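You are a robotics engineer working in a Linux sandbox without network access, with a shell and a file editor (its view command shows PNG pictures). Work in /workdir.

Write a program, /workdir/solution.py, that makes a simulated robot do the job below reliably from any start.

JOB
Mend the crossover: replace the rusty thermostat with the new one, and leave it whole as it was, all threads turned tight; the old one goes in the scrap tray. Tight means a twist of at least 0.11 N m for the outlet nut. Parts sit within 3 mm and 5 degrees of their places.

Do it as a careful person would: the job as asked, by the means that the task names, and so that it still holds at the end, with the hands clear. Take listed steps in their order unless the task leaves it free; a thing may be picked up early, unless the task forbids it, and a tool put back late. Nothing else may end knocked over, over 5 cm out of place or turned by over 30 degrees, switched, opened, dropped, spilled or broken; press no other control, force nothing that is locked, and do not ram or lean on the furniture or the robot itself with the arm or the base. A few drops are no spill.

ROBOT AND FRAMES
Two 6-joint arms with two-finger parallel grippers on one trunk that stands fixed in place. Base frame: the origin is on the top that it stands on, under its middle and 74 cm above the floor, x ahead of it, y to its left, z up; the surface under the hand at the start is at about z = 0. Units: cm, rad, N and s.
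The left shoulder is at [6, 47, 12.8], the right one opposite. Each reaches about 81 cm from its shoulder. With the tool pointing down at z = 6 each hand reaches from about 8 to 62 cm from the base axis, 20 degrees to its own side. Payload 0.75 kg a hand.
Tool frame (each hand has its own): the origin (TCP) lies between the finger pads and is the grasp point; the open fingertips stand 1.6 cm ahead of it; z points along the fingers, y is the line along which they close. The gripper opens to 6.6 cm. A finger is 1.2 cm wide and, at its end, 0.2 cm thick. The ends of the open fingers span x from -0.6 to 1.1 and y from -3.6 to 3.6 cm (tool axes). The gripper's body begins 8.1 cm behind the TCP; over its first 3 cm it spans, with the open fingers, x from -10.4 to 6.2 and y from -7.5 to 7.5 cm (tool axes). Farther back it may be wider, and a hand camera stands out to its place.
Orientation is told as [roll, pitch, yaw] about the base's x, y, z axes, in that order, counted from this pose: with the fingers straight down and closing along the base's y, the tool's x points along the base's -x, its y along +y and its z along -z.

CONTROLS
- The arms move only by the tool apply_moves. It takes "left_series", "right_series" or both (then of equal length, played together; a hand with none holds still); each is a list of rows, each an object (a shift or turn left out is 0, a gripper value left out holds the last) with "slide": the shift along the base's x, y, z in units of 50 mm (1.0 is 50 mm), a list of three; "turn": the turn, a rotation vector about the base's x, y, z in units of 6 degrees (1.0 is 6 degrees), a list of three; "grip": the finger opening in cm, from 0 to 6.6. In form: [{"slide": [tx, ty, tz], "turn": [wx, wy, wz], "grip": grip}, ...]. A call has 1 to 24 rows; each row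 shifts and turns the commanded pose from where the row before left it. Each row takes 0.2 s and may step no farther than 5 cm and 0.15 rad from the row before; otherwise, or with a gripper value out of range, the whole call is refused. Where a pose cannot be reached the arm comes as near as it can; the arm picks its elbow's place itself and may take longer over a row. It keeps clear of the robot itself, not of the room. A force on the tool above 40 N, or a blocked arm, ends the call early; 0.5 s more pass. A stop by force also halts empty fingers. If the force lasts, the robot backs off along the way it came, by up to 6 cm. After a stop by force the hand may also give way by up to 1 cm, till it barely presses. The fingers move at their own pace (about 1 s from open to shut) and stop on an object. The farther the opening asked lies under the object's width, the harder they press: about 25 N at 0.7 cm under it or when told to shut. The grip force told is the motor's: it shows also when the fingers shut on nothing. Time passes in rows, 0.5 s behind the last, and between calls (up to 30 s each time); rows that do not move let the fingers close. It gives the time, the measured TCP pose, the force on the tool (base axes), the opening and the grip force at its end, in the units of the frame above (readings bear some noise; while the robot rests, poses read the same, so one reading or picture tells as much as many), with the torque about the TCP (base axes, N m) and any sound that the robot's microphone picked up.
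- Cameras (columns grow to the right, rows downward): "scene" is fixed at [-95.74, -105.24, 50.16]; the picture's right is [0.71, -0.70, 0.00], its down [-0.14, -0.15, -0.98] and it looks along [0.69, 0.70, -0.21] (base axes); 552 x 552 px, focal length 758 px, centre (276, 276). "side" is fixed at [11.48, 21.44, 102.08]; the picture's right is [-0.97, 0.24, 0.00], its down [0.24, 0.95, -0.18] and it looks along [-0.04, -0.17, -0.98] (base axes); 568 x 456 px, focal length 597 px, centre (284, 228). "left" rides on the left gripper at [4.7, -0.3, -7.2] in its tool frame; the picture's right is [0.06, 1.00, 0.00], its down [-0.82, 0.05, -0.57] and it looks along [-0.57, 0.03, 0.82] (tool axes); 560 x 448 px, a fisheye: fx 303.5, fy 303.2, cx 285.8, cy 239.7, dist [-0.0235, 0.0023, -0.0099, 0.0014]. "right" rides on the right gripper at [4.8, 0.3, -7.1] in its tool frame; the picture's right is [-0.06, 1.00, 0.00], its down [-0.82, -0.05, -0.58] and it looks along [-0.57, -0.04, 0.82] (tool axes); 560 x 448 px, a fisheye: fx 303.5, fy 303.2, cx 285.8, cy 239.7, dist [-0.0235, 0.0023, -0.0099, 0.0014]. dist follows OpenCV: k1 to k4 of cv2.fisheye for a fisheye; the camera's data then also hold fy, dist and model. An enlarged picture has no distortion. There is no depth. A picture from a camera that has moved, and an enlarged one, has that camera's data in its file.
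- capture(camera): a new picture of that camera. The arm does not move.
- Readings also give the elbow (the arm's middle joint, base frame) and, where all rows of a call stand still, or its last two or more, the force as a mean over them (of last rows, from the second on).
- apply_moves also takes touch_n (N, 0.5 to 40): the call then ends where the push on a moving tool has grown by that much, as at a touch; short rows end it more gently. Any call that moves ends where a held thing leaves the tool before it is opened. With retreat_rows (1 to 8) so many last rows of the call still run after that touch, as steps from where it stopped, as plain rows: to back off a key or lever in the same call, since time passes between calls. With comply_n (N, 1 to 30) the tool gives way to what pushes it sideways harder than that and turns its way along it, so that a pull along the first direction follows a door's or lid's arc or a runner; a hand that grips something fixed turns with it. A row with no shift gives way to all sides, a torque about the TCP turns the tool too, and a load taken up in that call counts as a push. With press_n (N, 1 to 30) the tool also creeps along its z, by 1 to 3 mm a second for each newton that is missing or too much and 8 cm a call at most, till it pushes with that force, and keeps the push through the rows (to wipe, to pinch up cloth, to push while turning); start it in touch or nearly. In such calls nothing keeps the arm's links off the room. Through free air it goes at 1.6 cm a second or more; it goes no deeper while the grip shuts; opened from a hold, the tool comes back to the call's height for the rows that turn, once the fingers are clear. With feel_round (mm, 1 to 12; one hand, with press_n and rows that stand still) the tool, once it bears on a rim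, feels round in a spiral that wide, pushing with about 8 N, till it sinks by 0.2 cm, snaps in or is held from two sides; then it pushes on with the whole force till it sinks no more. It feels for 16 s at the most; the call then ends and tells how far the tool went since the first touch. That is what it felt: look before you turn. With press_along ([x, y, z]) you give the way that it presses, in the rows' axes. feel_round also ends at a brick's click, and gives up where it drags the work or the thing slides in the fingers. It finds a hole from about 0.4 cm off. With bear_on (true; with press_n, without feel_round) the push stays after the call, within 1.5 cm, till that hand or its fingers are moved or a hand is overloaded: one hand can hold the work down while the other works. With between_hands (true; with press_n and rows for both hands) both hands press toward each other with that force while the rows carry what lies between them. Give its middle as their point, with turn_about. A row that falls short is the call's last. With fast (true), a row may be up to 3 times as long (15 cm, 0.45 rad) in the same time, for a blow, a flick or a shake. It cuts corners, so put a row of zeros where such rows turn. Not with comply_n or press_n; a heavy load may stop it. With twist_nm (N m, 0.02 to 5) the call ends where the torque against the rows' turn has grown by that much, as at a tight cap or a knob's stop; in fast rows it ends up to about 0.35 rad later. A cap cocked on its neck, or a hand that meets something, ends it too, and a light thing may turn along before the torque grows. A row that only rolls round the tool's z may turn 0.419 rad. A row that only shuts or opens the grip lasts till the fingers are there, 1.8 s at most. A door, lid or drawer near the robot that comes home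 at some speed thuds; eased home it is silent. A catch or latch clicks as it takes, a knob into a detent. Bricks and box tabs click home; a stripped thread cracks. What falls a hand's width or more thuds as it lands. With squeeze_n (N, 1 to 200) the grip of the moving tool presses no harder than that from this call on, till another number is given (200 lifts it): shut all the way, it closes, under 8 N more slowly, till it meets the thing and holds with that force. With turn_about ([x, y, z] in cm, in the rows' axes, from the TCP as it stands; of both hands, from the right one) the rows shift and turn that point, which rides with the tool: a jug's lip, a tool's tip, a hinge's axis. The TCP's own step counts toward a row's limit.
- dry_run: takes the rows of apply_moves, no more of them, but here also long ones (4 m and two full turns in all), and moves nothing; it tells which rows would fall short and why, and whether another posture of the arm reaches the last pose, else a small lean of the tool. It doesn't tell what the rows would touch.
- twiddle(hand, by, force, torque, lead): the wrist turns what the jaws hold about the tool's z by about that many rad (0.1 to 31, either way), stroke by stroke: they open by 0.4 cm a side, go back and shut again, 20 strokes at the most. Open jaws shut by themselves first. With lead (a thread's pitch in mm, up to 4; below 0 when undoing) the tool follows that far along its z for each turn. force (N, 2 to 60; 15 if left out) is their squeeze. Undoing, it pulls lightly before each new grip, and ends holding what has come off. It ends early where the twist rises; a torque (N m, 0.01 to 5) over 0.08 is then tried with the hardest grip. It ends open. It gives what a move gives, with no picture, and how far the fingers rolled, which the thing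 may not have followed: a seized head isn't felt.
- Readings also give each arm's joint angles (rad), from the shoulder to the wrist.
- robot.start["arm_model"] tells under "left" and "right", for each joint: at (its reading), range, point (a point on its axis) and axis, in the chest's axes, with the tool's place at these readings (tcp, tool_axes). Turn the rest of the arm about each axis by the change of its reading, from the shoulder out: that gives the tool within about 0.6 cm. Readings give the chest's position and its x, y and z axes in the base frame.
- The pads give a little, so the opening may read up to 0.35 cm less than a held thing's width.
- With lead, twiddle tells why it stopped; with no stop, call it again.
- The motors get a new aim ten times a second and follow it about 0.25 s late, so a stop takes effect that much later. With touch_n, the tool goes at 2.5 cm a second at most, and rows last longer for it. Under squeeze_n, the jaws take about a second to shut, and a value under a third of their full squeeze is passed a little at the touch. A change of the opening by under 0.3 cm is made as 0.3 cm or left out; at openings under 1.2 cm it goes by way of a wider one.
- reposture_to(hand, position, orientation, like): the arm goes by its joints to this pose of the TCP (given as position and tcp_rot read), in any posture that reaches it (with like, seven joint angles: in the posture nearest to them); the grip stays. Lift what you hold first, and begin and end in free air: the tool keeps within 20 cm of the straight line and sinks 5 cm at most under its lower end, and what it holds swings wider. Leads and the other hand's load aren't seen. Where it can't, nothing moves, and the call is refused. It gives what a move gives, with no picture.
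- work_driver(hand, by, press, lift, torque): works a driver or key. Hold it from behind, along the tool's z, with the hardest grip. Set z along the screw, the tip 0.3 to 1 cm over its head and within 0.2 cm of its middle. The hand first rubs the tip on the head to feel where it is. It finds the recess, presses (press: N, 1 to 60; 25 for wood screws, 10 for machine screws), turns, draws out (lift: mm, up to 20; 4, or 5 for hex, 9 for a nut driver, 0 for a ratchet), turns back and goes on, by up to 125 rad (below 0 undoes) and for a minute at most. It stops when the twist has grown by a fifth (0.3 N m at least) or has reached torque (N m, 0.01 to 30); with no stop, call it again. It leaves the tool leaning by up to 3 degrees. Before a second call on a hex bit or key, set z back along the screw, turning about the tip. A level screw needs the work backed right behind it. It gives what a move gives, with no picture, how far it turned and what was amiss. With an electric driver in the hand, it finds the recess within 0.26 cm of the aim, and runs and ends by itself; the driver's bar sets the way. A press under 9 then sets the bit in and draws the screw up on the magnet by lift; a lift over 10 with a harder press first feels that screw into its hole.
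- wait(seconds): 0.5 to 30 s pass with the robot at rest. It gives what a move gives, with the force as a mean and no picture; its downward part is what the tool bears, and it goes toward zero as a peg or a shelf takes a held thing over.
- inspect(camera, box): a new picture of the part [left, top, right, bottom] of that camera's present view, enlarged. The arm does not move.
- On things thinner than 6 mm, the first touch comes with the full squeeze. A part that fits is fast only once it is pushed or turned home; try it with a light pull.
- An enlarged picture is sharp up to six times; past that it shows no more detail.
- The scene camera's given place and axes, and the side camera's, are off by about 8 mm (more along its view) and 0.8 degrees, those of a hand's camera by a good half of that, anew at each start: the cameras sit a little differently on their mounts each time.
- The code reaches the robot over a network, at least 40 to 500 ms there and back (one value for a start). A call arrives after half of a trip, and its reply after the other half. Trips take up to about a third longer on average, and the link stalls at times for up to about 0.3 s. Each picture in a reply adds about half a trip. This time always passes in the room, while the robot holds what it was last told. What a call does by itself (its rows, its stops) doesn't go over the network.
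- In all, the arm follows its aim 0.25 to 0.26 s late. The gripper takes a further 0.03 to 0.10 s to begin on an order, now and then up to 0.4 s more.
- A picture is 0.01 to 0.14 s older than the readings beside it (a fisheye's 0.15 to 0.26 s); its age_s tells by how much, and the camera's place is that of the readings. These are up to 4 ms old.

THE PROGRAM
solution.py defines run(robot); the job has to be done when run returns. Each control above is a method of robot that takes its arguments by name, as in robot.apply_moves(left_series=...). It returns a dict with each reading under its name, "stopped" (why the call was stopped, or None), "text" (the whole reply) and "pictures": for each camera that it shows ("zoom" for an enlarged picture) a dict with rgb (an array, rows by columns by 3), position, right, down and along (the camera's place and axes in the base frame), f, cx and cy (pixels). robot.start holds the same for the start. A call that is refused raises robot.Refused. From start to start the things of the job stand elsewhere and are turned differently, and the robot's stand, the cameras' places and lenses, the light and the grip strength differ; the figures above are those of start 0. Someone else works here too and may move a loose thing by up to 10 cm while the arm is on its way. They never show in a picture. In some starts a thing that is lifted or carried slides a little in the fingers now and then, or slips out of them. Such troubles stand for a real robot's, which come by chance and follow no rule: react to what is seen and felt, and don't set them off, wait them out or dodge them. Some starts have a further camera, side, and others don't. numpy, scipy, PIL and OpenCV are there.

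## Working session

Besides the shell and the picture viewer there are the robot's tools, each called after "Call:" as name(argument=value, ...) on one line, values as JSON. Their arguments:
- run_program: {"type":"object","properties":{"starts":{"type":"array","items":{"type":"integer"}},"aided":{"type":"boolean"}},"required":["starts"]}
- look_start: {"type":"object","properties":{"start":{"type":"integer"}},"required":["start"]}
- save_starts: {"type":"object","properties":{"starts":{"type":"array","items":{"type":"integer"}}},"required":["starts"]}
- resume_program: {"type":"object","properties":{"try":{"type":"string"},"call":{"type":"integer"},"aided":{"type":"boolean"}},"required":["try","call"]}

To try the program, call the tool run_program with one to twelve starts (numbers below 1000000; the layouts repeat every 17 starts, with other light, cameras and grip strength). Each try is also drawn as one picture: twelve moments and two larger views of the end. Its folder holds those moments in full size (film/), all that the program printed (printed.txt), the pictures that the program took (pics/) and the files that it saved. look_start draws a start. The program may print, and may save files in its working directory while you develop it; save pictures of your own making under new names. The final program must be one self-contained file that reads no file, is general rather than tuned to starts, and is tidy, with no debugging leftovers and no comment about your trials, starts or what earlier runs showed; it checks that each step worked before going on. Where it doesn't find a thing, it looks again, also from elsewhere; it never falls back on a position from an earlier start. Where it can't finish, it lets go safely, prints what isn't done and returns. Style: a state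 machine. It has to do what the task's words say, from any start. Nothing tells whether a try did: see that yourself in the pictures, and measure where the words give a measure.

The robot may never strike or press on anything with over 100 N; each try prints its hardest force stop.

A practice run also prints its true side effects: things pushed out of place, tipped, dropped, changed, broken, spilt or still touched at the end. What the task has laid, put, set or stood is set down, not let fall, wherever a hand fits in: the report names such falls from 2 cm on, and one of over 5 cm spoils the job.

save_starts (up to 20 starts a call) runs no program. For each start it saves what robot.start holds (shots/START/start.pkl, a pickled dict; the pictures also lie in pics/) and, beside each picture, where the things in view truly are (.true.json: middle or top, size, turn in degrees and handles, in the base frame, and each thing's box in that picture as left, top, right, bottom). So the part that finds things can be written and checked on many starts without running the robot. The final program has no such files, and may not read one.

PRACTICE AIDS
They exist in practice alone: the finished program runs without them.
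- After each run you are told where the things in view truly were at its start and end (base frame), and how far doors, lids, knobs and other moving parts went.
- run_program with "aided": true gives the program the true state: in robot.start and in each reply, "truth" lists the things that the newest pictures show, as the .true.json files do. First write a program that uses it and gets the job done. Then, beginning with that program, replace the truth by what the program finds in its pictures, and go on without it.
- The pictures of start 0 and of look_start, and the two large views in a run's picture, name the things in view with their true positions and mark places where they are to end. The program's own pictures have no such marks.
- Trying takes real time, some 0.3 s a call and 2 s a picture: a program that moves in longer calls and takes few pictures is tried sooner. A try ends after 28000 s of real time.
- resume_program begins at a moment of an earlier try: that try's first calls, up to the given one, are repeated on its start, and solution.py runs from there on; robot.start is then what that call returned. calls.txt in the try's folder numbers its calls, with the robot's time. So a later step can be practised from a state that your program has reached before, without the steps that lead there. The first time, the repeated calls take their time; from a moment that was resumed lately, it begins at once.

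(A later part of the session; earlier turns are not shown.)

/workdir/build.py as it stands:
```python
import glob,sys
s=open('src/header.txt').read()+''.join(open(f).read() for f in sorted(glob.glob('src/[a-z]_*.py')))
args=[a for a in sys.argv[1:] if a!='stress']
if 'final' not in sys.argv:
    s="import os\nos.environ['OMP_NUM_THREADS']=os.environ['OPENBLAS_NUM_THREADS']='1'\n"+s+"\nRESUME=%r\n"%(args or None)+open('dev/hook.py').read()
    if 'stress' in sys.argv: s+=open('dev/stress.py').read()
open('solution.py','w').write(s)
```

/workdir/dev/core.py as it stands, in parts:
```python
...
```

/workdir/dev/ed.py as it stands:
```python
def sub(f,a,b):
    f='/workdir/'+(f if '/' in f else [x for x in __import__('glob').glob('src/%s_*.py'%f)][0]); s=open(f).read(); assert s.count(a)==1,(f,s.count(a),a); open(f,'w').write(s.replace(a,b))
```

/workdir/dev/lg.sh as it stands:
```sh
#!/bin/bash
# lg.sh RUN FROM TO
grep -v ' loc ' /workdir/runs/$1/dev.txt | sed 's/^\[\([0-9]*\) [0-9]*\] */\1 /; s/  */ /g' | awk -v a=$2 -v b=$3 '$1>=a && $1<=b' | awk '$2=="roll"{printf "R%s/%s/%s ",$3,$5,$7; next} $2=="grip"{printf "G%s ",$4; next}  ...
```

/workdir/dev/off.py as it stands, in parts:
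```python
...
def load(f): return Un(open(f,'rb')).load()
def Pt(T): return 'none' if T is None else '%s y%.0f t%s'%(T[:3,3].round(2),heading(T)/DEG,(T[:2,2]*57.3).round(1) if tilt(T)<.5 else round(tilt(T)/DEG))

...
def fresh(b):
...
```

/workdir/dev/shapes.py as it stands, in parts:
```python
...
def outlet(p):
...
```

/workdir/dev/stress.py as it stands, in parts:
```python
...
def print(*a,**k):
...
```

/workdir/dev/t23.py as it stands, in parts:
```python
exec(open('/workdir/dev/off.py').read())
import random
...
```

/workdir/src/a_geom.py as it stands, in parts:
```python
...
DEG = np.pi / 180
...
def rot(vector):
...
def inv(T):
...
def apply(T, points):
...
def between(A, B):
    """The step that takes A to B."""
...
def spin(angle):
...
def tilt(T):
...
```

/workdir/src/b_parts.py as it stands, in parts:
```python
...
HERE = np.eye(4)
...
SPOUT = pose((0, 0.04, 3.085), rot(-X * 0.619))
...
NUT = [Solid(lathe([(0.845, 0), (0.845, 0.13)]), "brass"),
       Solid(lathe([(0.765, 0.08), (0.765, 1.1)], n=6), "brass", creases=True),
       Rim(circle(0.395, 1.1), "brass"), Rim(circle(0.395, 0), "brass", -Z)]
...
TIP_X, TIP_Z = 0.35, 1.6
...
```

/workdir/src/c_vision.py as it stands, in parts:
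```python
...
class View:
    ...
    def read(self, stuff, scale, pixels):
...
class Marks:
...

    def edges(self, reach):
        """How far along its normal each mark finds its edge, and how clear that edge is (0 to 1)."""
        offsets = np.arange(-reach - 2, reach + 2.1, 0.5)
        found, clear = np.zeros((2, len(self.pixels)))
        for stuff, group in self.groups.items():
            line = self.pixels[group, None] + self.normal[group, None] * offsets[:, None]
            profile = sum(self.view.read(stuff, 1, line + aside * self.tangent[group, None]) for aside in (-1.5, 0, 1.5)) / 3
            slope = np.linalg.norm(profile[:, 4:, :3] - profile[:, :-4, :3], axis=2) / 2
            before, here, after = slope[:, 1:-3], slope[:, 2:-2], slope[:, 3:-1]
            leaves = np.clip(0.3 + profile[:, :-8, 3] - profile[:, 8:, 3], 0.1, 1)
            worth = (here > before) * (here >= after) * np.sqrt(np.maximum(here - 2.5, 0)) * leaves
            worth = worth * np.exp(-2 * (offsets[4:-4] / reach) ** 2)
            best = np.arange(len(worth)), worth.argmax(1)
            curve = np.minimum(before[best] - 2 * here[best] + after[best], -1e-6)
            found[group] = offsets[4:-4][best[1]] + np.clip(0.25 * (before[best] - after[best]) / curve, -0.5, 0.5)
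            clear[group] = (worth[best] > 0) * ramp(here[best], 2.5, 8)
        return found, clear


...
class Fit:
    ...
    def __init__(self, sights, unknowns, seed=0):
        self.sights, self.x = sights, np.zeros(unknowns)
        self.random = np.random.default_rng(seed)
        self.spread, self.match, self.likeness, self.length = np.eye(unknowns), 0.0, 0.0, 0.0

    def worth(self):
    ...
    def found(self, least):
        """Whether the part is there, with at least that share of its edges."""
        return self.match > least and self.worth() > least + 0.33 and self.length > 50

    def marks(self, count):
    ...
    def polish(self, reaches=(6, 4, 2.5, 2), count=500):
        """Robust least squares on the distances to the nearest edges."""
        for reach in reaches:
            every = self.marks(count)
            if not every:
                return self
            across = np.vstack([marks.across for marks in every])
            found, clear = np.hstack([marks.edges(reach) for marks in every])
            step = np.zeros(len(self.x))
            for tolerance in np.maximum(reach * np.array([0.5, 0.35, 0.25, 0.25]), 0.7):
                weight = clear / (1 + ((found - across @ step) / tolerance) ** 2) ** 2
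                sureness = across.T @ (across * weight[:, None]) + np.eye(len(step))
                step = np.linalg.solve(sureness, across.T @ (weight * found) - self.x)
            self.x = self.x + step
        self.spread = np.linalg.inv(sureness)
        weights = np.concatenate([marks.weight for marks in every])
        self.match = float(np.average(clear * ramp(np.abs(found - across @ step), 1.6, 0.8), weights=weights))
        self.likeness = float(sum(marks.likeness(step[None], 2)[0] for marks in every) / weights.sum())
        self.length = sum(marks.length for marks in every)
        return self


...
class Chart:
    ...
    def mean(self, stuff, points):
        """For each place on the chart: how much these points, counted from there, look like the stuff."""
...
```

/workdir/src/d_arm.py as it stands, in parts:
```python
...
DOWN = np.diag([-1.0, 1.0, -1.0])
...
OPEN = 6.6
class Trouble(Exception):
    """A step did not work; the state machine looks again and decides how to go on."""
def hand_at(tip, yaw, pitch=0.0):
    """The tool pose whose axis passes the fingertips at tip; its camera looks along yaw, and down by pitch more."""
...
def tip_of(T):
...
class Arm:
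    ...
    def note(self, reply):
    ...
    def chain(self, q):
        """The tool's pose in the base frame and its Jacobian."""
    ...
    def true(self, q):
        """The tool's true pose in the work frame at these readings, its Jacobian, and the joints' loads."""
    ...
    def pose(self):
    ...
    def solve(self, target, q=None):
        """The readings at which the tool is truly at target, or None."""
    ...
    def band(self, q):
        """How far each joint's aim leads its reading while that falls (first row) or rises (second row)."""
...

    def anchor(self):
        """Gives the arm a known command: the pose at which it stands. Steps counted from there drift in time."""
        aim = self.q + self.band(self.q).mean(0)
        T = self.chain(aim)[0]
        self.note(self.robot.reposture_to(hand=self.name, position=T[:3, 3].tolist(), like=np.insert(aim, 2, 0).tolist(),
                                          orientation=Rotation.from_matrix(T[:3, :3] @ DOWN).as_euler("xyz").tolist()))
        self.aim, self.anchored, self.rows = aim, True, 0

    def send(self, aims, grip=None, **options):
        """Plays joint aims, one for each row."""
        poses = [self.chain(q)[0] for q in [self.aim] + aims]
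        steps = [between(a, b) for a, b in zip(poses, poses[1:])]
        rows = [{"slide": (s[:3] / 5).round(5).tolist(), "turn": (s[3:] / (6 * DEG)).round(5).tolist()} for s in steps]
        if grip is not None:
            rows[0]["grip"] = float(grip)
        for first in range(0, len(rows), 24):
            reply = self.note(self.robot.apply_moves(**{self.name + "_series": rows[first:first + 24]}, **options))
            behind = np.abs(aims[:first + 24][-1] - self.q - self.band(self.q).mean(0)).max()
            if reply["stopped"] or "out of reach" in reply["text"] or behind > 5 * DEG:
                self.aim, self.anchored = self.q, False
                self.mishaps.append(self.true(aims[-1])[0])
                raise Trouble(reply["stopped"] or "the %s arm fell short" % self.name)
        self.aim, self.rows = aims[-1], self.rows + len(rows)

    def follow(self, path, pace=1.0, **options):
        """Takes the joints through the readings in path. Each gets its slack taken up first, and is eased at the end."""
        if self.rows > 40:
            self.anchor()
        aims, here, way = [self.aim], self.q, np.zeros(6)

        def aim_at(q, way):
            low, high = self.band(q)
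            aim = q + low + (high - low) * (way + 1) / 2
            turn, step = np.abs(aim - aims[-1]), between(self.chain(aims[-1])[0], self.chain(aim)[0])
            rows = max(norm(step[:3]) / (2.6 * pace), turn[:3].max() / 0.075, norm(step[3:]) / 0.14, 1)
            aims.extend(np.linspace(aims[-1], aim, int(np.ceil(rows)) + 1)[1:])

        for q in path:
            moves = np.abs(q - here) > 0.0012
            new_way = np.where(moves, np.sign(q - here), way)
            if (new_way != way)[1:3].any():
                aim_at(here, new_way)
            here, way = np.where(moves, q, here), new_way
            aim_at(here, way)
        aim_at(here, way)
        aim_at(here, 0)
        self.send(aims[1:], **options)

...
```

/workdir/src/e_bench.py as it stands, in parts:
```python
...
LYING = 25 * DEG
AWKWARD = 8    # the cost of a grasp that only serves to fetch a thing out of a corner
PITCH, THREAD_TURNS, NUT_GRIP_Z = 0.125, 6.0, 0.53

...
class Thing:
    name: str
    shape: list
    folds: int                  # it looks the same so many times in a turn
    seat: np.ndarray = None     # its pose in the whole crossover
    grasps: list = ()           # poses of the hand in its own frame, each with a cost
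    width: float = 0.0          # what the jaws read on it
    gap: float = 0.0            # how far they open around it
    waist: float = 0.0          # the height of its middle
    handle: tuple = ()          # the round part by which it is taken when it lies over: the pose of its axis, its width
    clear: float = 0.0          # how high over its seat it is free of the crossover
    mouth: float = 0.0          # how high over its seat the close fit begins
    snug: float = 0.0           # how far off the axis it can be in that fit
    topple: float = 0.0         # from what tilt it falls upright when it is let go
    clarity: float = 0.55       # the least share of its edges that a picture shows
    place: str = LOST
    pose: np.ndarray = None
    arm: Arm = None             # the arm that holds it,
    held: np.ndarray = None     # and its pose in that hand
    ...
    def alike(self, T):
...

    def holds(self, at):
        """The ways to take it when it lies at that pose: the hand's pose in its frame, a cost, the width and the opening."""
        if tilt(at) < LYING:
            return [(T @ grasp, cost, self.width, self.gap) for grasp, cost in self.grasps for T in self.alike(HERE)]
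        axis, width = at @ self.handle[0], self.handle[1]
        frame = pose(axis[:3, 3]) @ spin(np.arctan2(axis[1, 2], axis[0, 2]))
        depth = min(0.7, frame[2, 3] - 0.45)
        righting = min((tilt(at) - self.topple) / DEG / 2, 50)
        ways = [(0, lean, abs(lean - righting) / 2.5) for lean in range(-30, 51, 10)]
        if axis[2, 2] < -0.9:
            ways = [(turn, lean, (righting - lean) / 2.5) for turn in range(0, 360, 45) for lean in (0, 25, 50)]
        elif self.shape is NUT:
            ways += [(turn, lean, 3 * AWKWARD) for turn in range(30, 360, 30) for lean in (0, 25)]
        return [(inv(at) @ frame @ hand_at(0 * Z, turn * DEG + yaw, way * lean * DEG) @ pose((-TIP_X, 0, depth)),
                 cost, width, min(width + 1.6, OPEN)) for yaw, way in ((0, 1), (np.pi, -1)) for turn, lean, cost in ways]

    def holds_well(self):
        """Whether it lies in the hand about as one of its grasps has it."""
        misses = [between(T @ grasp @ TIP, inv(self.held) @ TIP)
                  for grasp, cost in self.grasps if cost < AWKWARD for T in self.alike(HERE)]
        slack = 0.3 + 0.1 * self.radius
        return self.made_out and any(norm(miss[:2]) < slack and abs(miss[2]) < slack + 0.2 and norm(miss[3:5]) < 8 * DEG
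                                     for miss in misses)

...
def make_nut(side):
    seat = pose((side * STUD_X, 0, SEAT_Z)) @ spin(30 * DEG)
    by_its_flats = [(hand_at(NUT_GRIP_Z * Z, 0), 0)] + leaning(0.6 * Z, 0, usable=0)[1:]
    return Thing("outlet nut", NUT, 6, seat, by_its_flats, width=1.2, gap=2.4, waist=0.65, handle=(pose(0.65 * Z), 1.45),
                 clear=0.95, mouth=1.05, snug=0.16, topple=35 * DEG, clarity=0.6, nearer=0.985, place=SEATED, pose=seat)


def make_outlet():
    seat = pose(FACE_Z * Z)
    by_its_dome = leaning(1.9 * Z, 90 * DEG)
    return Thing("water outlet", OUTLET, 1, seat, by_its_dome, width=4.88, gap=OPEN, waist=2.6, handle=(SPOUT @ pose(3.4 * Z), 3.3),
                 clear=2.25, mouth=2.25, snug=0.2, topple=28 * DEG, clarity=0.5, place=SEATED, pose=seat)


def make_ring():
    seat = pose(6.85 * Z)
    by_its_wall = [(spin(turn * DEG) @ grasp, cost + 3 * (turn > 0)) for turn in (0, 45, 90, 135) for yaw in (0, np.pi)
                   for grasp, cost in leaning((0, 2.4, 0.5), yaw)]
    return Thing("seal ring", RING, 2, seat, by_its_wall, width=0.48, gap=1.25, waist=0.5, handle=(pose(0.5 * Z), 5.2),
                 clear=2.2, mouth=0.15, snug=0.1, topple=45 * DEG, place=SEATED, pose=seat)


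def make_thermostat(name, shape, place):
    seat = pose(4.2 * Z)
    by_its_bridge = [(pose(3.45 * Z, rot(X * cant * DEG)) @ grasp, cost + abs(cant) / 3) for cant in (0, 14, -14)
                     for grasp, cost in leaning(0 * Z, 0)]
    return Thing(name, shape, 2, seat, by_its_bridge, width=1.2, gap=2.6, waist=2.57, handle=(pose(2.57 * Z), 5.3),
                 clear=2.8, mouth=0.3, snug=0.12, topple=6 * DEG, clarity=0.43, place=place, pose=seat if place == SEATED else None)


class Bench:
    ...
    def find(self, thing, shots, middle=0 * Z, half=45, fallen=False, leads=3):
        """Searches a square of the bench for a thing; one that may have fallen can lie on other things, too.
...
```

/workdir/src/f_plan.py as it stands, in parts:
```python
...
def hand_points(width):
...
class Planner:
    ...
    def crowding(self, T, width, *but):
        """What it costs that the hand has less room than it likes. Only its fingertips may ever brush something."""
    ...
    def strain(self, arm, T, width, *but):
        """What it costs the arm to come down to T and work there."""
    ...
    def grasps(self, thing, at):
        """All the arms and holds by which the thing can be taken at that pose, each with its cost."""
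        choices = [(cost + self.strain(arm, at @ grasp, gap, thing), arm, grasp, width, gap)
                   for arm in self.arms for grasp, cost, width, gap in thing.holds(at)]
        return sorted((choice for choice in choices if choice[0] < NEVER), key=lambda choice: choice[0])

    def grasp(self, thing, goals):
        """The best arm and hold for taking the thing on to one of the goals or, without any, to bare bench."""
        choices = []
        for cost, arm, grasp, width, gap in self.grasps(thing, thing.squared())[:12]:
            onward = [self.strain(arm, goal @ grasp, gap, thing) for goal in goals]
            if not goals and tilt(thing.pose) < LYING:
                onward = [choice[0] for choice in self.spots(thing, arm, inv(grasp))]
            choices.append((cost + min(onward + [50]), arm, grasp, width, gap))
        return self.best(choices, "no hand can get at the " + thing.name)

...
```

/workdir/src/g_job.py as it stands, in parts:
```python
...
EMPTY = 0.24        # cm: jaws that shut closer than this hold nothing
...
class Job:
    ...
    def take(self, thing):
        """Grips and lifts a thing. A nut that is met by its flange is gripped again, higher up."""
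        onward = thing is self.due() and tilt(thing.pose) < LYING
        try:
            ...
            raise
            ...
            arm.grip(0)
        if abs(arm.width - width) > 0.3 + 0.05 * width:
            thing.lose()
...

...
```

```bash
cd /workdir && cat > /tmp/e.py <<'E'
exec(open('dev/ed.py').read())
sub('c','''    def edges(self, reach):
        """How far along''','''    def filling(self):
        """For the marks on outlines: how much the picture just inside them looks like their stuff."""
        inside = self.pixels - 2.5 * self.normal
        return [share for stuff, group in self.groups.items() if stuff
                for share in self.view.read(stuff, 1, inside[None, group])[0, :, 3]]

    def edges(self, reach):
        """How far along''')
sub('c','''self.spread, self.match, self.likeness, self.length = np.eye(unknowns), 0.0, 0.0, 0.0''','''self.spread = np.eye(unknowns)
        self.match = self.likeness = self.filling = self.length = 0.0''')
sub('c','''with at least that share of its edges."""
        return self.match > least and self.worth() > least + 0.33 and self.length > 50''','''with at least that share of its edges and some of its colour."""
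        return self.match > least and self.worth() > least + 0.33 and self.filling > 0.12 and self.length > 50''')
sub('c','''        self.length = sum(marks.length for marks in every)
''','''        self.filling = float(np.mean([share for marks in every for share in marks.filling()] or [0]))
        self.length = sum(marks.length for marks in every)
''')
sub('e','''AWKWARD = 8    # the cost of a grasp that only serves to fetch a thing out of a corner
''','''AWKWARD, LAST_RESORT = 8, 24    # costs of grasps that only serve to fetch a thing out of a corner
''')
sub('e','''    handle: tuple = ()          # the round part by which it is taken when it lies over: the pose of its axis, its width
''','''    handles: list = ()          # round parts to take it by when it lies over, the best first: their axes' poses and widths
''')
sub('e','''        axis, width = at @ self.handle[0], self.handle[1]
        frame = pose(axis[:3, 3]) @ spin(np.arctan2(axis[1, 2], axis[0, 2]))
        depth = min(0.7, frame[2, 3] - 0.45)
        righting = min((tilt(at) - self.topple) / DEG / 2, 50)
        ways = [(0, lean, abs(lean - righting) / 2.5) for lean in range(-30, 51, 10)]
        if axis[2, 2] < -0.9:
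            ways = [(turn, lean, (righting - lean) / 2.5) for turn in range(0, 360, 45) for lean in (0, 25, 50)]
        elif self.shape is NUT:
            ways += [(turn, lean, 3 * AWKWARD) for turn in range(30, 360, 30) for lean in (0, 25)]
        return [(inv(at) @ frame @ hand_at(0 * Z, turn * DEG + yaw, way * lean * DEG) @ pose((-TIP_X, 0, depth)),
                 cost, width, min(width + 1.6, OPEN)) for yaw, way in ((0, 1), (np.pi, -1)) for turn, lean, cost in ways]
''','''        return [(inv(at) @ grasp, cost + LAST_RESORT * rank, width, min(width + 1.6, OPEN))
                for rank, (axis, width) in enumerate(self.handles) for grasp, cost in self.across(at @ axis, tilt(at))]

    def across(self, axis, tilted):
        """Poses of the hand across a handle of the lying thing, with costs. The best lean so that they can right it."""
        frame = pose(axis[:3, 3]) @ spin(np.arctan2(axis[1, 2], axis[0, 2]))
        pads = pose((-TIP_X, 0, min(0.7, frame[2, 3] - 0.45)))
        righting = min((tilted - self.topple) / DEG / 2, 50)
        ways = [(0, lean, 0, abs(lean - righting) / 2.5) for lean in range(-30, 51, 10)]
        if axis[2, 2] < -0.9:
            ways = [(turn, lean, 0, (righting - lean) / 2.5) for turn in range(0, 360, 45) for lean in (0, 25, 50)]
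        elif self.shape is NUT:
            ways += [(turn, lean, 0, LAST_RESORT) for turn in range(30, 360, 30) for lean in (0, 25)]
        else:
            ways += [(0, lean, cant, LAST_RESORT) for lean in (-25, 0, 25) for cant in (-40, -20, 20, 40)]
        along = axis[:3, 2] @ frame[:3, :3]
        return [(frame @ pose(R=rot(along * cant * DEG)) @ hand_at(0 * Z, turn * DEG + yaw, way * lean * DEG) @ pads, cost)
                for yaw, way in ((0, 1), (np.pi, -1)) for turn, lean, cant, cost in ways]
''')
sub('e','handle=(pose(0.65 * Z), 1.45)','handles=[(pose(0.65 * Z), 1.45)]')
sub('e','handle=(SPOUT @ pose(3.4 * Z), 3.3)','handles=[(SPOUT @ pose(3.4 * Z), 3.3)]')
sub('e','handle=(pose(0.5 * Z), 5.2)','handles=[(pose(0.5 * Z), 5.2)]')
sub('e','handle=(pose(2.57 * Z), 5.3)','handles=[(pose(2.57 * Z), 5.3), (pose(1.1 * Z), 2.7)]')
sub('f','''        choices = [(cost + self.strain(arm, at @ grasp, gap, thing), arm, grasp, width, gap)
                   for arm in self.arms for grasp, cost, width, gap in thing.holds(at)]
''','''        choices = []
        for grasp, cost, width, gap in sorted(thing.holds(at), key=lambda hold: hold[1]):
            if cost >= LAST_RESORT and any(choice[0] < cost for choice in choices):
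                break
            choices += [(cost + self.strain(arm, at @ grasp, gap, thing), arm, grasp, width, gap) for arm in self.arms]
''')
E
python3 /tmp/e.py; cat > dev/t22.py <<'E'
exec(open('/workdir/dev/off.py').read())
for n in (290,315):
    b,thing,shots,a=load('/workdir/runs/042_start164/s/%04d_find.pkl'%n); fresh(b)
    print(n,b.find(thing,shots,*a),Pt(thing.pose))
job,W=load('/workdir/runs/042_start164/s/0336_job.pkl'); b=job.bench; fresh(b); t=b.old
print(Pt(t.pose),Pt(b.mast.pose)); t0=time.time()
for c,a,g,w,gap in job.plan.grasps(t,t.pose)[:8]:
    T=t.pose@g; print(round(c,1),a.name,w,tip_of(T).round(1),T[:3,2].round(2),T[:3,1].round(2))
print(time.time()-t0)
E
python3 dev/t22.py
```

```text
290 True [  0.16 -12.99   3.52] y-58 t129
315 True [  0.15 -12.97   3.44] y-59 t129
[  0.13 -13.01   3.4 ] y-58 t129 [ -4.13 -17.43   0.45] y83 t[0.  0.1]
1.0795478820800781
```

```bash
cd /workdir && cat > dev/t22.py <<'E'
exec(open('/workdir/dev/off.py').read())
job,W=load('/workdir/runs/042_start164/s/0336_job.pkl'); b=job.bench; fresh(b); t=b.old
print(t.pose[:3,2], Pt(b.outlet.pose), [Pt(a.base) for a in job.arms])
for axis,w in t.handles:
  axis=t.pose@axis; frame = pose(axis[:3, 3]) @ spin(np.arctan2(axis[1, 2], axis[0, 2])); along=axis[:3,2]@frame[:3,:3]
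  print(axis[:3,3])
  for cant in range(-60,61,20):
    row=[]
    for lean in (-50,-25,0,25,50):
      for yaw,way in ((0,1),(np.pi,-1)):
        T=frame @ pose(R=rot(along * cant * DEG)) @ hand_at(0 * Z, yaw, way * lean * DEG) @ pose((-TIP_X,0,.7))
        c=job.plan.crowding(T,min(w+1.6,OPEN),t); s=[job.plan.strain(a,T,min(w+1.6,OPEN),t) for a in job.arms]; r=''.join('-' if a.solve(T) is None else a.name[0] for a in job.arms)
        row.append('%3.0f%s%3.0f'%(min(c,999),r,min(min(s),999)))
    print(cant,' | '.join(row))
E
python3 dev/t22.py
```

```text
[-0.366  0.686 -0.629] [  8.04 -12.86   0.11] y-31 t[0.1 0.2] ['[ -4.84 -21.     0.37] y81 t[-0.   0.3]', '[ -3.28 -16.     0.37] y83 t[-0.  -0.2]']
[ -0.809 -11.249   1.788]
-60 999lr999 | 999--999 | 999-r999 | 999lr999 | 999-r999 | 999lr999 | 999--999 | 999l-999 | 999l-999 | 999l-999
-40 999lr999 | 999-r999 | 999-r999 | 999lr999 | 999-r999 | 999lr999 | 999-r999 | 999lr999 | 999l-999 | 999--999
-20 999lr999 | 999-r999 | 999lr999 | 999lr999 | 999lr999 | 999lr999 | 999lr999 | 999lr999 | 999l-999 | 999l-999
0 999lr999 | 999-r999 | 999lr999 | 999lr999 | 999lr999 | 999lr999 | 999lr999 | 999lr999 | 999lr999 | 999lr999
20 999lr999 | 999-r999 | 999lr999 | 999lr999 | 999lr999 | 999lr999 | 999lr999 | 999lr999 | 999lr999 | 999lr999
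40 999-r999 | 999-r999 | 999-r999 | 999-r999 | 999lr999 | 999lr999 | 999lr999 | 999lr999 | 999lr999 | 999lr999
60 999--999 | 999-r999 | 999--999 | 999-r999 | 999-r999 | 999--999 | 999-r999 | 999--999 | 999-r999 | 999--999
[ -0.271 -12.257   2.713]
-60 999-r999 | 999--999 | 999-r999 | 999lr999 | 999-r999 | 999lr999 | 999--999 | 999l-999 | 999l-999 | 999l-999
-40 999-r999 | 999-r999 | 999-r999 | 999lr999 | 999-r999 | 999lr999 | 999-r999 | 999lr999 | 999l-999 | 999--999
-20 999-r999 | 999-r999 | 999lr999 | 999lr999 | 999lr999 | 999lr999 | 999lr999 | 999lr999 | 999l-999 | 999l-999
0 999-r999 | 999-r999 | 999lr999 | 999lr999 | 999lr999 | 999lr999 | 999lr999 | 999lr999 | 999lr999 | 999lr999
20 999-r999 | 999-r999 | 999lr999 | 999lr999 | 999lr999 | 999lr999 | 999lr999 | 999lr999 | 999lr999 | 999lr999
40 999-r999 | 999-r999 | 999-r999 | 999-r999 | 999-r999 | 999-r999 | 999lr999 | 999lr999 | 999lr999 | 999lr999
60 999--999 | 999-r999 | 999--999 | 999-r999 | 999-r999 | 999--999 | 999-r999 | 999--999 | 999-r999 | 999--999
```

```bash
cd /workdir && cat > /tmp/e.py <<'E'
exec(open('dev/ed.py').read())
s=open('src/e_bench.py').read()
a=s.index('    def holds(self, at):'); b=s.index('    def holds_well(self):')
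s=s[:a]+'''    def holds(self, at):
        """The ways to take it at that pose: the hand's pose in its frame, a cost, the width if known, and the opening.

        Lying over, it is taken across its handle, best with a lean that rights it. In a corner, any hold will do.
        """
        axis, width = at @ self.handle[0], self.handle[1]
        frame = inv(at) @ pose(axis[:3, 3]) @ spin(np.arctan2(axis[1, 2], axis[0, 2]))
        pads = pose((-TIP_X, 0, min(0.7, axis[2, 3] - 0.45)))
        righting = min((tilt(at) - self.topple) / DEG / 2, 50)
        turns = range(0, 360, 30 if self.radius < OPEN / 2 else 180)
        holds, ways = [], [(turn, lean, LAST_RESORT, None) for turn in turns for lean in (0, 25)]
        if tilt(at) < LYING:
            holds = [(T @ grasp, cost, self.width, self.gap) for grasp, cost in self.grasps for T in self.alike(HERE)]
        elif axis[2, 2] < -0.9:
            ways += [(turn, lean, (righting - lean) / 2.5, width) for turn in range(0, 360, 45) for lean in (0, 25, 50)]
        else:
            ways += [(0, lean, abs(lean - righting) / 2.5, width) for lean in range(-30, 51, 10)]
        for turn, lean, cost, known in ways:
            for hand in (hand_at(0 * Z, turn * DEG, lean * DEG), hand_at(0 * Z, (turn + 180) * DEG, -lean * DEG)):
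                holds.append((frame @ hand @ pads, cost, known, min(width + 1.6, OPEN)))
        return holds

'''+s[b:]
open('src/e_bench.py','w').write(s)
sub('e','''    handles: list = ()          # round parts to take it by when it lies over, the best first: their axes' poses and widths
''','''    handle: tuple = ()          # a round part to take it by when it lies over: the pose of its axis, its width
''')
sub('e','handles=[(pose(0.65 * Z), 1.45)]','handle=(pose(0.65 * Z), 1.45)')
sub('e','handles=[(SPOUT @ pose(3.4 * Z), 3.3)]','handle=(SPOUT @ pose(3.4 * Z), 3.3)')
sub('e','handles=[(pose(0.5 * Z), 5.2)]','handle=(pose(0.5 * Z), 5.2)')
sub('e','handles=[(pose(2.57 * Z), 5.3), (pose(1.1 * Z), 2.7)]','handle=(pose(2.57 * Z), 5.3)')
sub('g','if abs(arm.width - width) > 0.3 + 0.05 * width:','if arm.width < EMPTY or width and abs(arm.width - width) > 0.3 + 0.05 * width:')
E
python3 /tmp/e.py; cat > dev/t22.py <<'E'
exec(open('/workdir/dev/off.py').read())
job,W=load('/workdir/runs/042_start164/s/0336_job.pkl'); b=job.bench; fresh(b); t=b.old
print(Pt(t.pose),Pt(b.mast.pose)); t0=time.time()
for c,a,g,w,gap in job.plan.grasps(t,t.pose)[:8]:
    T=t.pose@g; print(round(c,1),a.name,w,tip_of(T).round(1),T[:3,2].round(2),T[:3,1].round(2))
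print(time.time()-t0)
E
python3 dev/t22.py; ls runs/042_start164/s | grep job | awk -F_ '$1>=270 && $1<=340' | tr '\n' ' '
```

```text
[  0.13 -13.01   3.4 ] y-58 t129 [ -4.13 -17.43   0.45] y83 t[0.  0.1]
0.8549292087554932
0274_job.pkl 0278_job.pkl 0281_job.pkl 0290_job.pkl 0303_job.pkl 0304_job.pkl 0315_job.pkl 0326_job.pkl 0327_job.pkl 0336_job.pkl 
```

```bash
cd /workdir && cat > dev/t22.py <<'E'
exec(open('/workdir/dev/off.py').read())
job,W=load('/workdir/runs/042_start164/s/0336_job.pkl'); b=job.bench; fresh(b); t=b.old
for g,c,w,gap in t.holds(t.pose):
    if w: continue
    T=t.pose@g; local=hand_points(gap); pts=apply(T,local); least=np.interp(-local[:, 2], [-TIP_Z, 4, 7],[-0.7, 0.15, 0.35])
    room=b.room(pts,t)-least; k=room.argmin()
    if room[k]>-0.8: print(T[:3,2].round(2),T[:3,1].round(2),room[k].round(1),local[k].round(1),pts[k].round(1),''.join('-' if a.solve(T) is None else a.name[0] for a in job.arms),[round(min(job.plan.strain(a,T,gap,t),999)) for a in job.arms])
E
python3 dev/t22.py
```

```text
[ 0.2  -0.37 -0.91] [-0.88 -0.47  0.  ] -0.7 [ 1.3  4.4 -0.5] [ -4.6 -13.5   3.4] lr [999, 999]
[-0.37 -0.2  -0.91] [-0.47  0.88 -0.  ] -0.2 [-3.   6.9 -5. ] [ 0.8 -2.6  5.8] lr [999, 999]
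[-0.37 -0.2  -0.91] [ 0.47 -0.88  0.  ] -0.7 [ 2.6 -6.9 -5.5] [ 0.2 -2.9  6.6] lr [999, 999]
[-0.22 -0.36 -0.91] [-0.85  0.53 -0.  ] -0.4 [-3.  -6.9 -5. ] [  8.  -10.2   5.8] lr [999, 999]
[-0.22 -0.36 -0.91] [ 0.85 -0.53  0.  ] -0.3 [ 2.6  6.9 -5.5] [  7.6 -10.9   6.6] lr [999, 999]
[-0.01 -0.42 -0.91] [-1.    0.03 -0.  ] -0.8 [-10.6   0.   -9.5] [-0.3  3.1  6.6] lr [999, 999]
[-0.01 -0.42 -0.91] [ 1.   -0.03  0.  ] -0.4 [ 6.3 -1.6 -6.4] [-2.1 -2.7  5.9] lr [999, 999]
```

```bash
cd /workdir && sed -i 's/for turn in turns for lean in (0, 25)\]/for turn in turns for lean in (0, 15, 30)]/' src/e_bench.py && python3 dev/t22.py
```

```text
[ 0.12 -0.23 -0.97] [-0.88 -0.47  0.  ] -0.7 [ 1.3  4.4 -0.5] [ -4.5 -13.8   3.4] lr [999, 999]
[ 0.24 -0.44 -0.87] [-0.88 -0.47  0.  ] -0.6 [ 1.3  4.4 -0.5] [ -4.7 -13.4   3.5] lr [999, 999]
[ 0.24 -0.44 -0.87] [ 0.88  0.47 -0.  ] -0.8 [-0.8 -4.2 -0.1] [ -4.3 -13.6   3.2] lr [999, 999]
[-0.23 -0.12 -0.97] [-0.47  0.88 -0.  ] -0.6 [-3.   6.9 -5. ] [ 0.1 -2.9  6.7] lr [999, 999]
[-0.23 -0.12 -0.97] [ 0.47 -0.88  0.  ] -0.3 [-9.   2.2 -9.5] [ -5.3 -16.1  14.2] lr [999, 999]
[-0.44 -0.24 -0.87] [-0.47  0.88 -0.  ] -0.3 [-3.   6.9 -5. ] [ 1.1 -2.4  5.3] lr [999, 999]
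[-0.44 -0.24 -0.87] [ 0.47 -0.88  0.  ] -0.6 [ 2.6 -6.9 -5.5] [ 0.5 -2.7  6.2] lr [999, 999]
[-0.14 -0.22 -0.97] [-0.85  0.53 -0.  ] -0.4 [ 6.3 -1.6 -6.4] [ -1.5 -15.4  10.4] lr [999, 999]
[-0.26 -0.42 -0.87] [-0.85  0.53 -0.  ] -0.7 [-9.   0.  -9.5] [ 6.2 -0.   6.1] lr [999, 999]
[-0.26 -0.42 -0.87] [ 0.85 -0.53  0.  ] -0.6 [ 6.3 -1.6 -8.2] [ 3.  -2.2  6.7] lr [999, 999]
[-0.01 -0.26 -0.97] [-1.    0.03 -0.  ] -0.4 [ 6.3  1.6 -6.4] [ -2.5 -15.   10.4] lr [999, 999]
[-0.02 -0.5  -0.87] [-1.    0.03 -0.  ] -0.7 [-9.  -2.2 -9.5] [1.8 1.9 6.1] lr [999, 999]
[-0.02 -0.5  -0.87] [ 1.   -0.03  0.  ] -0.7 [ 6.3 -1.6 -8.2] [-2.1 -1.5  6.7] lr [999, 999]
```

```bash
cd /workdir && sed -i 's/fresh(b); t=b.old$/fresh(b); t=b.old; t.handle=(pose(0.8*Z),2.8)/' dev/t22.py && python3 dev/t22.py
```

```text
[ 0.24 -0.44 -0.87] [-0.88 -0.47  0.  ] -0.6 [1.  2.8 0.8] [ -2.4 -14.2   3.4] lr [999, 999]
[-0.  0. -1.] [-1.    0.03 -0.  ] -0.8 [ 2.6  4.  -4.6] [ -4.3 -14.6   8.4] lr [999, 999]
[-0.26  0.01 -0.97] [ 0.03  1.   -0.  ] -0.5 [ 1.  -2.8  0.8] [ -0.9 -15.2   3.2] l- [999, 999]
[-0.5   0.02 -0.87] [ 0.03  1.   -0.  ] -0.4 [ 1.  -2.8  0.8] [ -0.8 -15.2   3.4] -r [999, 999]
[-0.23 -0.12 -0.97] [-0.47  0.88 -0.  ] -0.4 [ 6.3 -1.6 -6.4] [ -2.8 -15.7  11.5] lr [999, 999]
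[-0.44 -0.24 -0.87] [-0.47  0.88 -0.  ] 0.8 [ 0.8 -2.2  1.6] [  0.2 -14.8   2.5] lr [999, 7]
[-0.44 -0.24 -0.87] [ 0.47 -0.88  0.  ] -0.6 [ 6.3  1.6 -6.4] [ 8.4 -9.7  6.2] lr [999, 999]
[-0.14 -0.22 -0.97] [-0.85  0.53 -0.  ] -0.0 [ 6.3  0.  -6.4] [ -2.2 -15.7  11.5] lr [999, 999]
[-0.26 -0.42 -0.87] [-0.85  0.53 -0.  ] -0.5 [-3.  -5.8 -5. ] [  7.9 -10.6   6.4] lr [999, 999]
[-0.26 -0.42 -0.87] [ 0.85 -0.53  0.  ] 0.1 [ 2.6  5.8 -5.5] [  7.5 -11.1   7.3] lr [9, 9]
[-0.  0. -1.] [-1.    0.03 -0.  ] -0.8 [ 2.6  4.  -4.6] [ -4.3 -14.6   8.4] lr [999, 999]
[-0.01 -0.26 -0.97] [-1.    0.03 -0.  ] -0.0 [ 6.3  1.6 -6.4] [ -1.9 -16.3  11.5] lr [999, 999]
[-0.02 -0.5  -0.87] [ 1.   -0.03  0.  ] -0.1 [ 6.3  0.  -6.4] [ 0.1 -3.7  6.2] lr [999, 999]
```

```bash
cd /workdir && cat > /tmp/e.py <<'E'
exec(open('dev/ed.py').read())
s=open('src/e_bench.py').read()
a=s.index('    def holds(self, at):'); b=s.index('    def holds_well(self):')
s=s[:a]+'''    def holds(self, at):
        """The ways to take it at that pose: the hand's pose in its frame, a cost, the width if known, and the opening.

        Lying over, it is taken across its first handle, best with a lean that rights it. In a corner, any hold will do.
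        """
        righting = min((tilt(at) - self.topple) / DEG / 2, 50)
        turns = range(0, 360, 30 if self.radius < OPEN / 2 else 180)
        ways = [(handle, turn, lean, LAST_RESORT) for handle in self.handles for turn in turns for lean in (0, 15, 30)]
        holds, first = [], self.handles[0]
        if tilt(at) < LYING:
            holds = [(T @ grasp, cost, self.width, self.gap) for grasp, cost in self.grasps for T in self.alike(HERE)]
        elif (at @ first[0])[2, 2] < -0.9:
            ways += [(first, turn, lean, (righting - lean) / 2.5) for turn in range(0, 360, 45) for lean in (0, 25, 50)]
        else:
            ways += [(first, 0, lean, abs(lean - righting) / 2.5) for lean in range(-30, 51, 10)]
        for (handle, width), turn, lean, cost in ways:
            axis = at @ handle
            frame = inv(at) @ pose(axis[:3, 3]) @ spin(np.arctan2(axis[1, 2], axis[0, 2]) + turn * DEG)
            pads = pose((-TIP_X, 0, min(0.7, axis[2, 3] - 0.45)))
            holds += [(frame @ hand @ pads, cost, width if cost < LAST_RESORT else None, min(width + 1.6, OPEN))
                      for hand in (hand_at(0 * Z, 0, lean * DEG), hand_at(0 * Z, np.pi, -lean * DEG))]
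        return holds

'''+s[b:]
open('src/e_bench.py','w').write(s)
sub('e','''    handle: tuple = ()          # a round part to take it by when it lies over: the pose of its axis, its width
''','''    handles: list = ()          # round parts to take it by when it lies over: the pose of each one's axis, its width
''')
sub('e','handle=(pose(0.65 * Z), 1.45)','handles=[(pose(0.65 * Z), 1.45)]')
sub('e','handle=(SPOUT @ pose(3.4 * Z), 3.3)','handles=[(SPOUT @ pose(3.4 * Z), 3.3)]')
sub('e','handle=(pose(0.5 * Z), 5.2)','handles=[(pose(0.5 * Z), 5.2)]')
sub('e','handle=(pose(2.57 * Z), 5.3)','handles=[(pose(2.57 * Z), 5.3), (pose(0.8 * Z), 2.8)]')
E
python3 /tmp/e.py; python3 build.py 042_start164 281
```

```text
(no output)
```

Call:
resume_program(try="042_start164", call=281, aided=true)

```text
start 164: the program ran to its end; ended at 762 s after 69 calls; force stops 0; side effects: ts old is still touched; ts old was dropped, not set down; picture: runs/043_start164/film.png
truly, at the start (base frame, cm): new thermostat middle [26.4, -23.5, 2.1], turned 15.0 degrees; water outlet middle [18.5, -2.1, 11.1], turned -84.0 degrees; outlet nut middle [17.3, 3.4, 8.6], turned -84.0 degrees; outlet nut middle [18.4, -7.8, 8.6], turned -84.0 degrees; scrap top [11.6, 26.3, 0.1], turned -84.0 degrees; thermostat leaflet middle [40.6, 3.5, 13.0], turned -78.0 degrees; thermostat holder middle [16.0, -29.5, 1.3], turned -84.0 degrees; scrap tray middle [11.6, 26.3, 1.4], turned -84.0 degrees
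truly, at the end (base frame, cm): new thermostat middle [26.4, -23.5, 2.1], turned 15.0 degrees; outlet seal middle [6.4, 9.3, 0.2], turned -58.0 degrees; water outlet middle [4.3, -20.8, 4.1], turned -116.0 degrees; outlet nut middle [15.1, 6.0, 1.7], turned 66.0 degrees; outlet nut middle [30.5, -15.0, 0.3], turned 156.0 degrees; rusty thermostat middle [6.8, -2.7, 2.0], turned -129.0 degrees; scrap top [11.6, 26.3, 0.1], turned -84.0 degrees; thermostat holder middle [16.0, -29.5, 1.3], turned -84.0 degrees; scrap tray middle [11.6, 26.3, 1.4], turned -84.0 degrees; thermostat leaflet middle [40.6, 3.5, 13.0], turned -78.0 degrees
take: the right arm fell short
take: the right arm fell short
recover: it found no way there; nothing moved
recover: it found no way there; nothing moved
recover: it found no way there; nothing moved
recover: it found no way there; nothing moved
recover: it found no way there; nothing moved
recover: it found no way there; nothing moved
recover: it found no way there; nothing moved
recover: it found no way there; nothing moved
recover: it found no way there; nothing moved
recover: it found no way there; nothing moved
recover: it found no way there; nothing moved
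recover: it found no way there; nothing moved
recover: it found no way there; nothing moved
recover: it found no way there; nothing moved
recover: it found no way there; nothing moved
finish: it found no way there; nothing moved
finish: it found no way there; nothing moved
finish: it found no way there; nothing moved
finish: it found no way there; nothing moved
Not done: the rusty thermostat is still on the bench; the new thermostat is still on the bench; the seal ring is still on the bench; the water outlet is still on the bench; the outlet nut is still on the bench; the outlet nut is still on the bench.
```

```bash
cd /workdir && bash dev/lg.sh 043_start164 281 352 260 | head -40
```

```text
281 # search rusty thermostat 1 cpu 1
290 find rusty True [ 0.13 -13. 3.54] y-59 t129 14s | T (-0.8 -11.1 -1.3) y-62 t129
290 # take rusty thermostat 1 cpu 16
298 see rusty loose [ 0.13 -12.86 3.58] y-59 t129 m0.89 l0.97 | T (-0.8 -11.1 -1.3) y-62 t129
300 !TEXT right hand out of reach, approached as far as the arm can: row 3 (row 3: the arm would meet the robot's body; short by 0.6 cm and 0.0 rad)
300 !TROUBLE Trouble('the right arm fell short') ['take', 'close_in', 'move', 'follow', 'send']
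300 # recover right 1 cpu 19
302 # take rusty thermostat 2 cpu 19
306 see rusty loose [ 0.18 -12.86 3.56] y-62 t129 m0.87 l0.91 | T (-0.8 -11.1 -1.3) y-62 t129
309 see rusty loose [ 0.24 -12.89 3.57] y-61 t129 m0.92 l0.80 | T (-0.8 -11.1 -1.3) y-62 t129
310 !TEXT right hand out of reach, approached as far as the arm can: row 6 (row 6: the arm would meet the robot's body; short by 0.4 cm and 0.0 rad)
310 !TROUBLE Trouble('the right arm fell short') ['take', 'settle', 'move', 'follow', 'send']
310 # recover right 1 cpu 22
311 !TROUBLE Refused('it found no way there; nothing moved') ['recover', 'anchor', 'call', '_answer']
311 # recover right 2 cpu 22
312 !TROUBLE Refused('it found no way there; nothing moved') ['recover', 'anchor', 'call', '_answer']
312 # recover right 3 cpu 22
313 !TROUBLE Refused('it found no way there; nothing moved') ['recover', 'anchor', 'call', '_answer']
313 # recover right 4 cpu 22
314 !TROUBLE Refused('it found no way there; nothing moved') ['recover', 'anchor', 'call', '_answer']
314 # recover right 5 cpu 22
315 !TROUBLE Refused('it found no way there; nothing moved') ['recover', 'anchor', 'call', '_answer']
315 # recover right 6 cpu 22
316 !TROUBLE Refused('it found no way there; nothing moved') ['recover', 'anchor', 'call', '_answer']
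316 # recover right 7 cpu 22
317 !TROUBLE Refused('it found no way there; nothing moved') ['recover', 'anchor', 'call', '_answer']
317 # recover right 8 cpu 22
318 !TROUBLE Refused('it found no way there; nothing moved') ['recover', 'anchor', 'call', '_answer']
318 # recover right 9 cpu 23
319 !TROUBLE Refused('it found no way there; nothing moved') ['recover', 'anchor', 'call', '_answer']
319 # recover right 10 cpu 23
320 !TROUBLE Refused('it found no way there; nothing moved') ['recover', 'anchor', 'call', '_answer']
320 # recover right 11 cpu 23
321 !TROUBLE Refused('it found no way there; nothing moved') ['recover', 'anchor', 'call', '_answer']
321 # recover right 12 cpu 23
322 !TROUBLE Refused('it found no way there; nothing moved') ['recover', 'anchor', 'call', '_answer']
322 # recover right 13 cpu 23
323 !TROUBLE Refused('it found no way there; nothing moved') ['recover', 'anchor', 'call', '_answer']
323 # recover right 14 cpu 23
324 !TROUBLE Refused('it found no way there; nothing moved') ['recover', 'anchor', 'call', '_answer']
```

View /workdir/runs/043_start164/film.png

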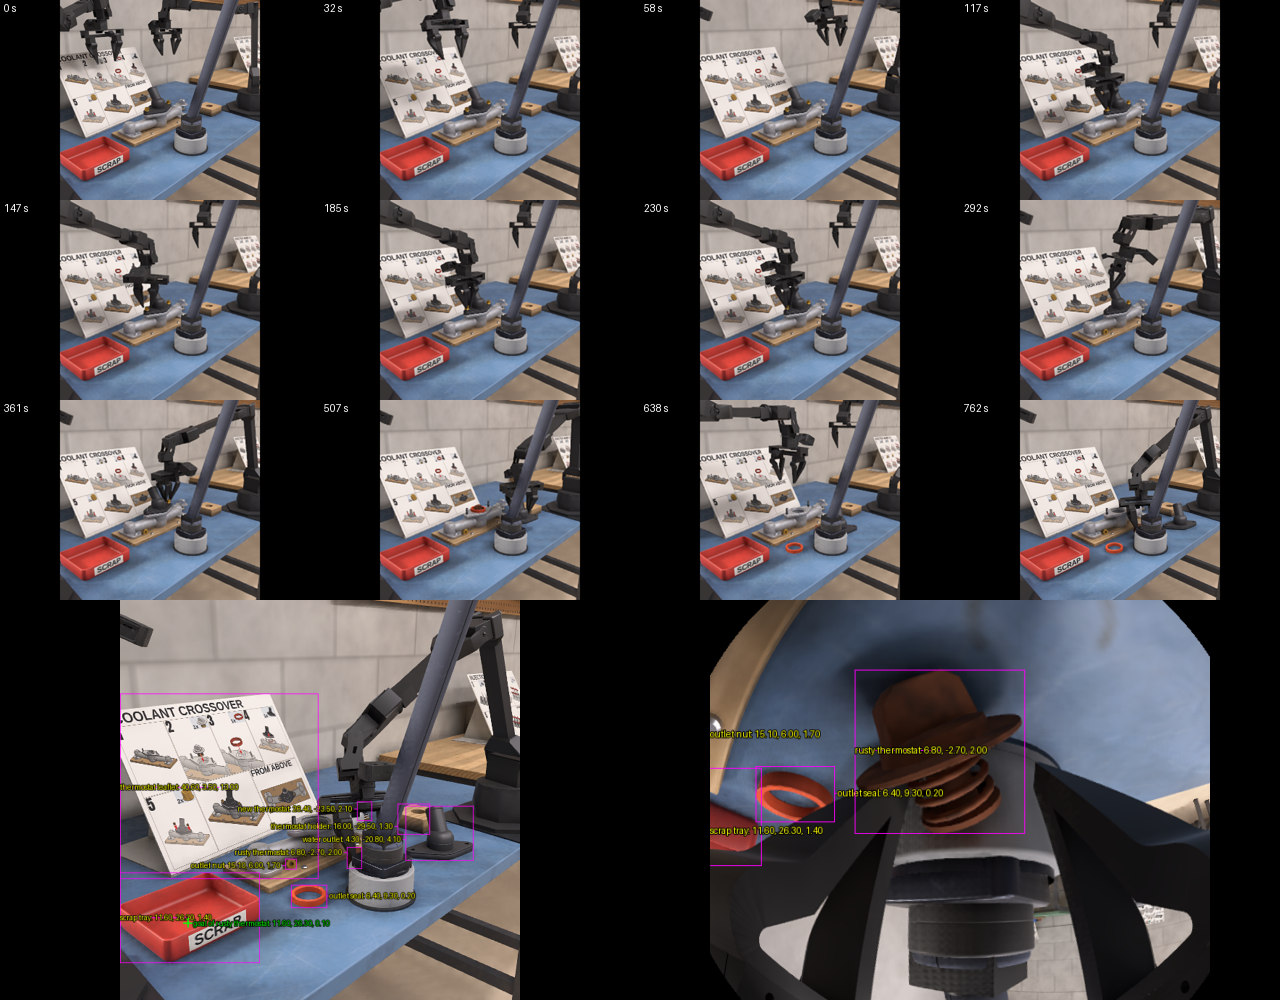

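```bash
cd /workdir && cat > /tmp/e.py <<'E'
exec(open('dev/ed.py').read())
s=open('src/d_arm.py').read()
a=s.index('    def anchor(self):'); b=s.index('    def follow(self')
s=s[:a]+'''    def anchor(self):
        """Gives the arm a known command: the pose at which it stands. Steps counted from there drift in time.

        Close to the robot's own body that is refused; the command is then a guess, till the next move asks again.
        """
        aim = self.q + self.band(self.q).mean(0)
        T = self.chain(aim)[0]
        angles = Rotation.from_matrix(T[:3, :3] @ DOWN).as_euler("xyz")
        try:
            self.note(self.robot.reposture_to(hand=self.name, position=T[:3, 3].tolist(), orientation=angles.tolist(),
                                              like=np.insert(aim, 2, 0).tolist()))
            self.aim, self.rows = aim, 0
        except self.robot.Refused:
            self.aim, self.rows = self.aim if self.anchored else aim, np.inf
        self.anchored = True

    def send(self, aims, grip=None, **options):
        """Plays joint aims, one for each row. An arm that falls just short of the last one is left where it got."""
        poses = [self.chain(q)[0] for q in [self.aim] + aims]
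        steps = [between(a, b) for a, b in zip(poses, poses[1:])]
        rows = [{"slide": (s[:3] / 5).round(5).tolist(), "turn": (s[3:] / (6 * DEG)).round(5).tolist()} for s in steps]
        if grip is not None:
            rows[0]["grip"] = float(grip)
        for first in range(0, len(rows), 24):
            reply = self.note(self.robot.apply_moves(**{self.name + "_series": rows[first:first + 24]}, **options))
            short = "out of reach" in reply["text"]
            behind = np.abs((aims if short else aims[:first + 24])[-1] - self.q - self.band(self.q).mean(0)).max()
            if reply["stopped"] or short or behind > 5 * DEG:
                self.aim, self.anchored = self.q, False
                self.mishaps.append(self.true(aims[-1])[0])
                if reply["stopped"] or behind > 2.5 * DEG:
                    raise Trouble(reply["stopped"] or "the %s arm fell short" % self.name)
                return self.anchor()
        self.aim, self.rows = aims[-1], self.rows + len(rows)

'''+s[b:]
open('src/d_arm.py','w').write(s)
E
python3 /tmp/e.py; python3 build.py 042_start164 290
```

```text
(no output)
```

Call:
resume_program(try="042_start164", call=290, aided=true)

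```text
start 164: the program ran to its end; ended at 832 s after 97 calls; force stops 0; side effects: ts old was dropped, not set down; picture: runs/044_start164/film.png
truly, at the start (base frame, cm): new thermostat middle [26.4, -23.5, 2.1], turned 15.0 degrees; water outlet middle [18.5, -2.1, 11.1], turned -84.0 degrees; outlet nut middle [17.3, 3.4, 8.6], turned -84.0 degrees; outlet nut middle [18.4, -7.8, 8.6], turned -84.0 degrees; scrap top [11.6, 26.3, 0.1], turned -84.0 degrees; thermostat leaflet middle [40.6, 3.5, 13.0], turned -78.0 degrees; thermostat holder middle [16.0, -29.5, 1.3], turned -84.0 degrees; scrap tray middle [11.6, 26.3, 1.4], turned -84.0 degrees
truly, at the end (base frame, cm): new thermostat middle [26.4, -23.5, 2.1], turned 15.0 degrees; outlet seal middle [6.4, 9.3, 0.2], turned -58.0 degrees; water outlet middle [4.3, -20.8, 4.1], turned -116.0 degrees; outlet nut middle [15.1, 6.0, 1.7], turned 66.0 degrees; outlet nut middle [30.5, -15.0, 0.3], turned 156.0 degrees; rusty thermostat middle [6.7, -2.6, 2.0], turned -146.0 degrees; scrap top [11.6, 26.3, 0.1], turned -84.0 degrees; thermostat holder middle [16.0, -29.5, 1.3], turned -84.0 degrees; scrap tray middle [11.6, 26.3, 1.4], turned -84.0 degrees; thermostat leaflet middle [40.6, 3.5, 13.0], turned -78.0 degrees
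take: the rusty thermostat is not where it was
take: the right arm fell short
take: the right arm fell short
take: the right arm fell short
take: the right arm fell short
take: the right arm fell short
take: the right arm fell short
take: the right arm fell short
take: the right arm fell short
take: the right arm fell short
take: the right arm fell short
take: the right arm fell short
take: the right arm fell short
take: the right arm fell short
take: the right arm fell short
finish: the right arm fell short
finish: the right arm fell short
finish: the right arm fell short
finish: the right arm fell short
Not done: the rusty thermostat is still on the bench; the new thermostat is still on the bench; the seal ring is still on the bench; the water outlet is still on the bench; the outlet nut is still on the bench; the outlet nut is still on the bench.
```

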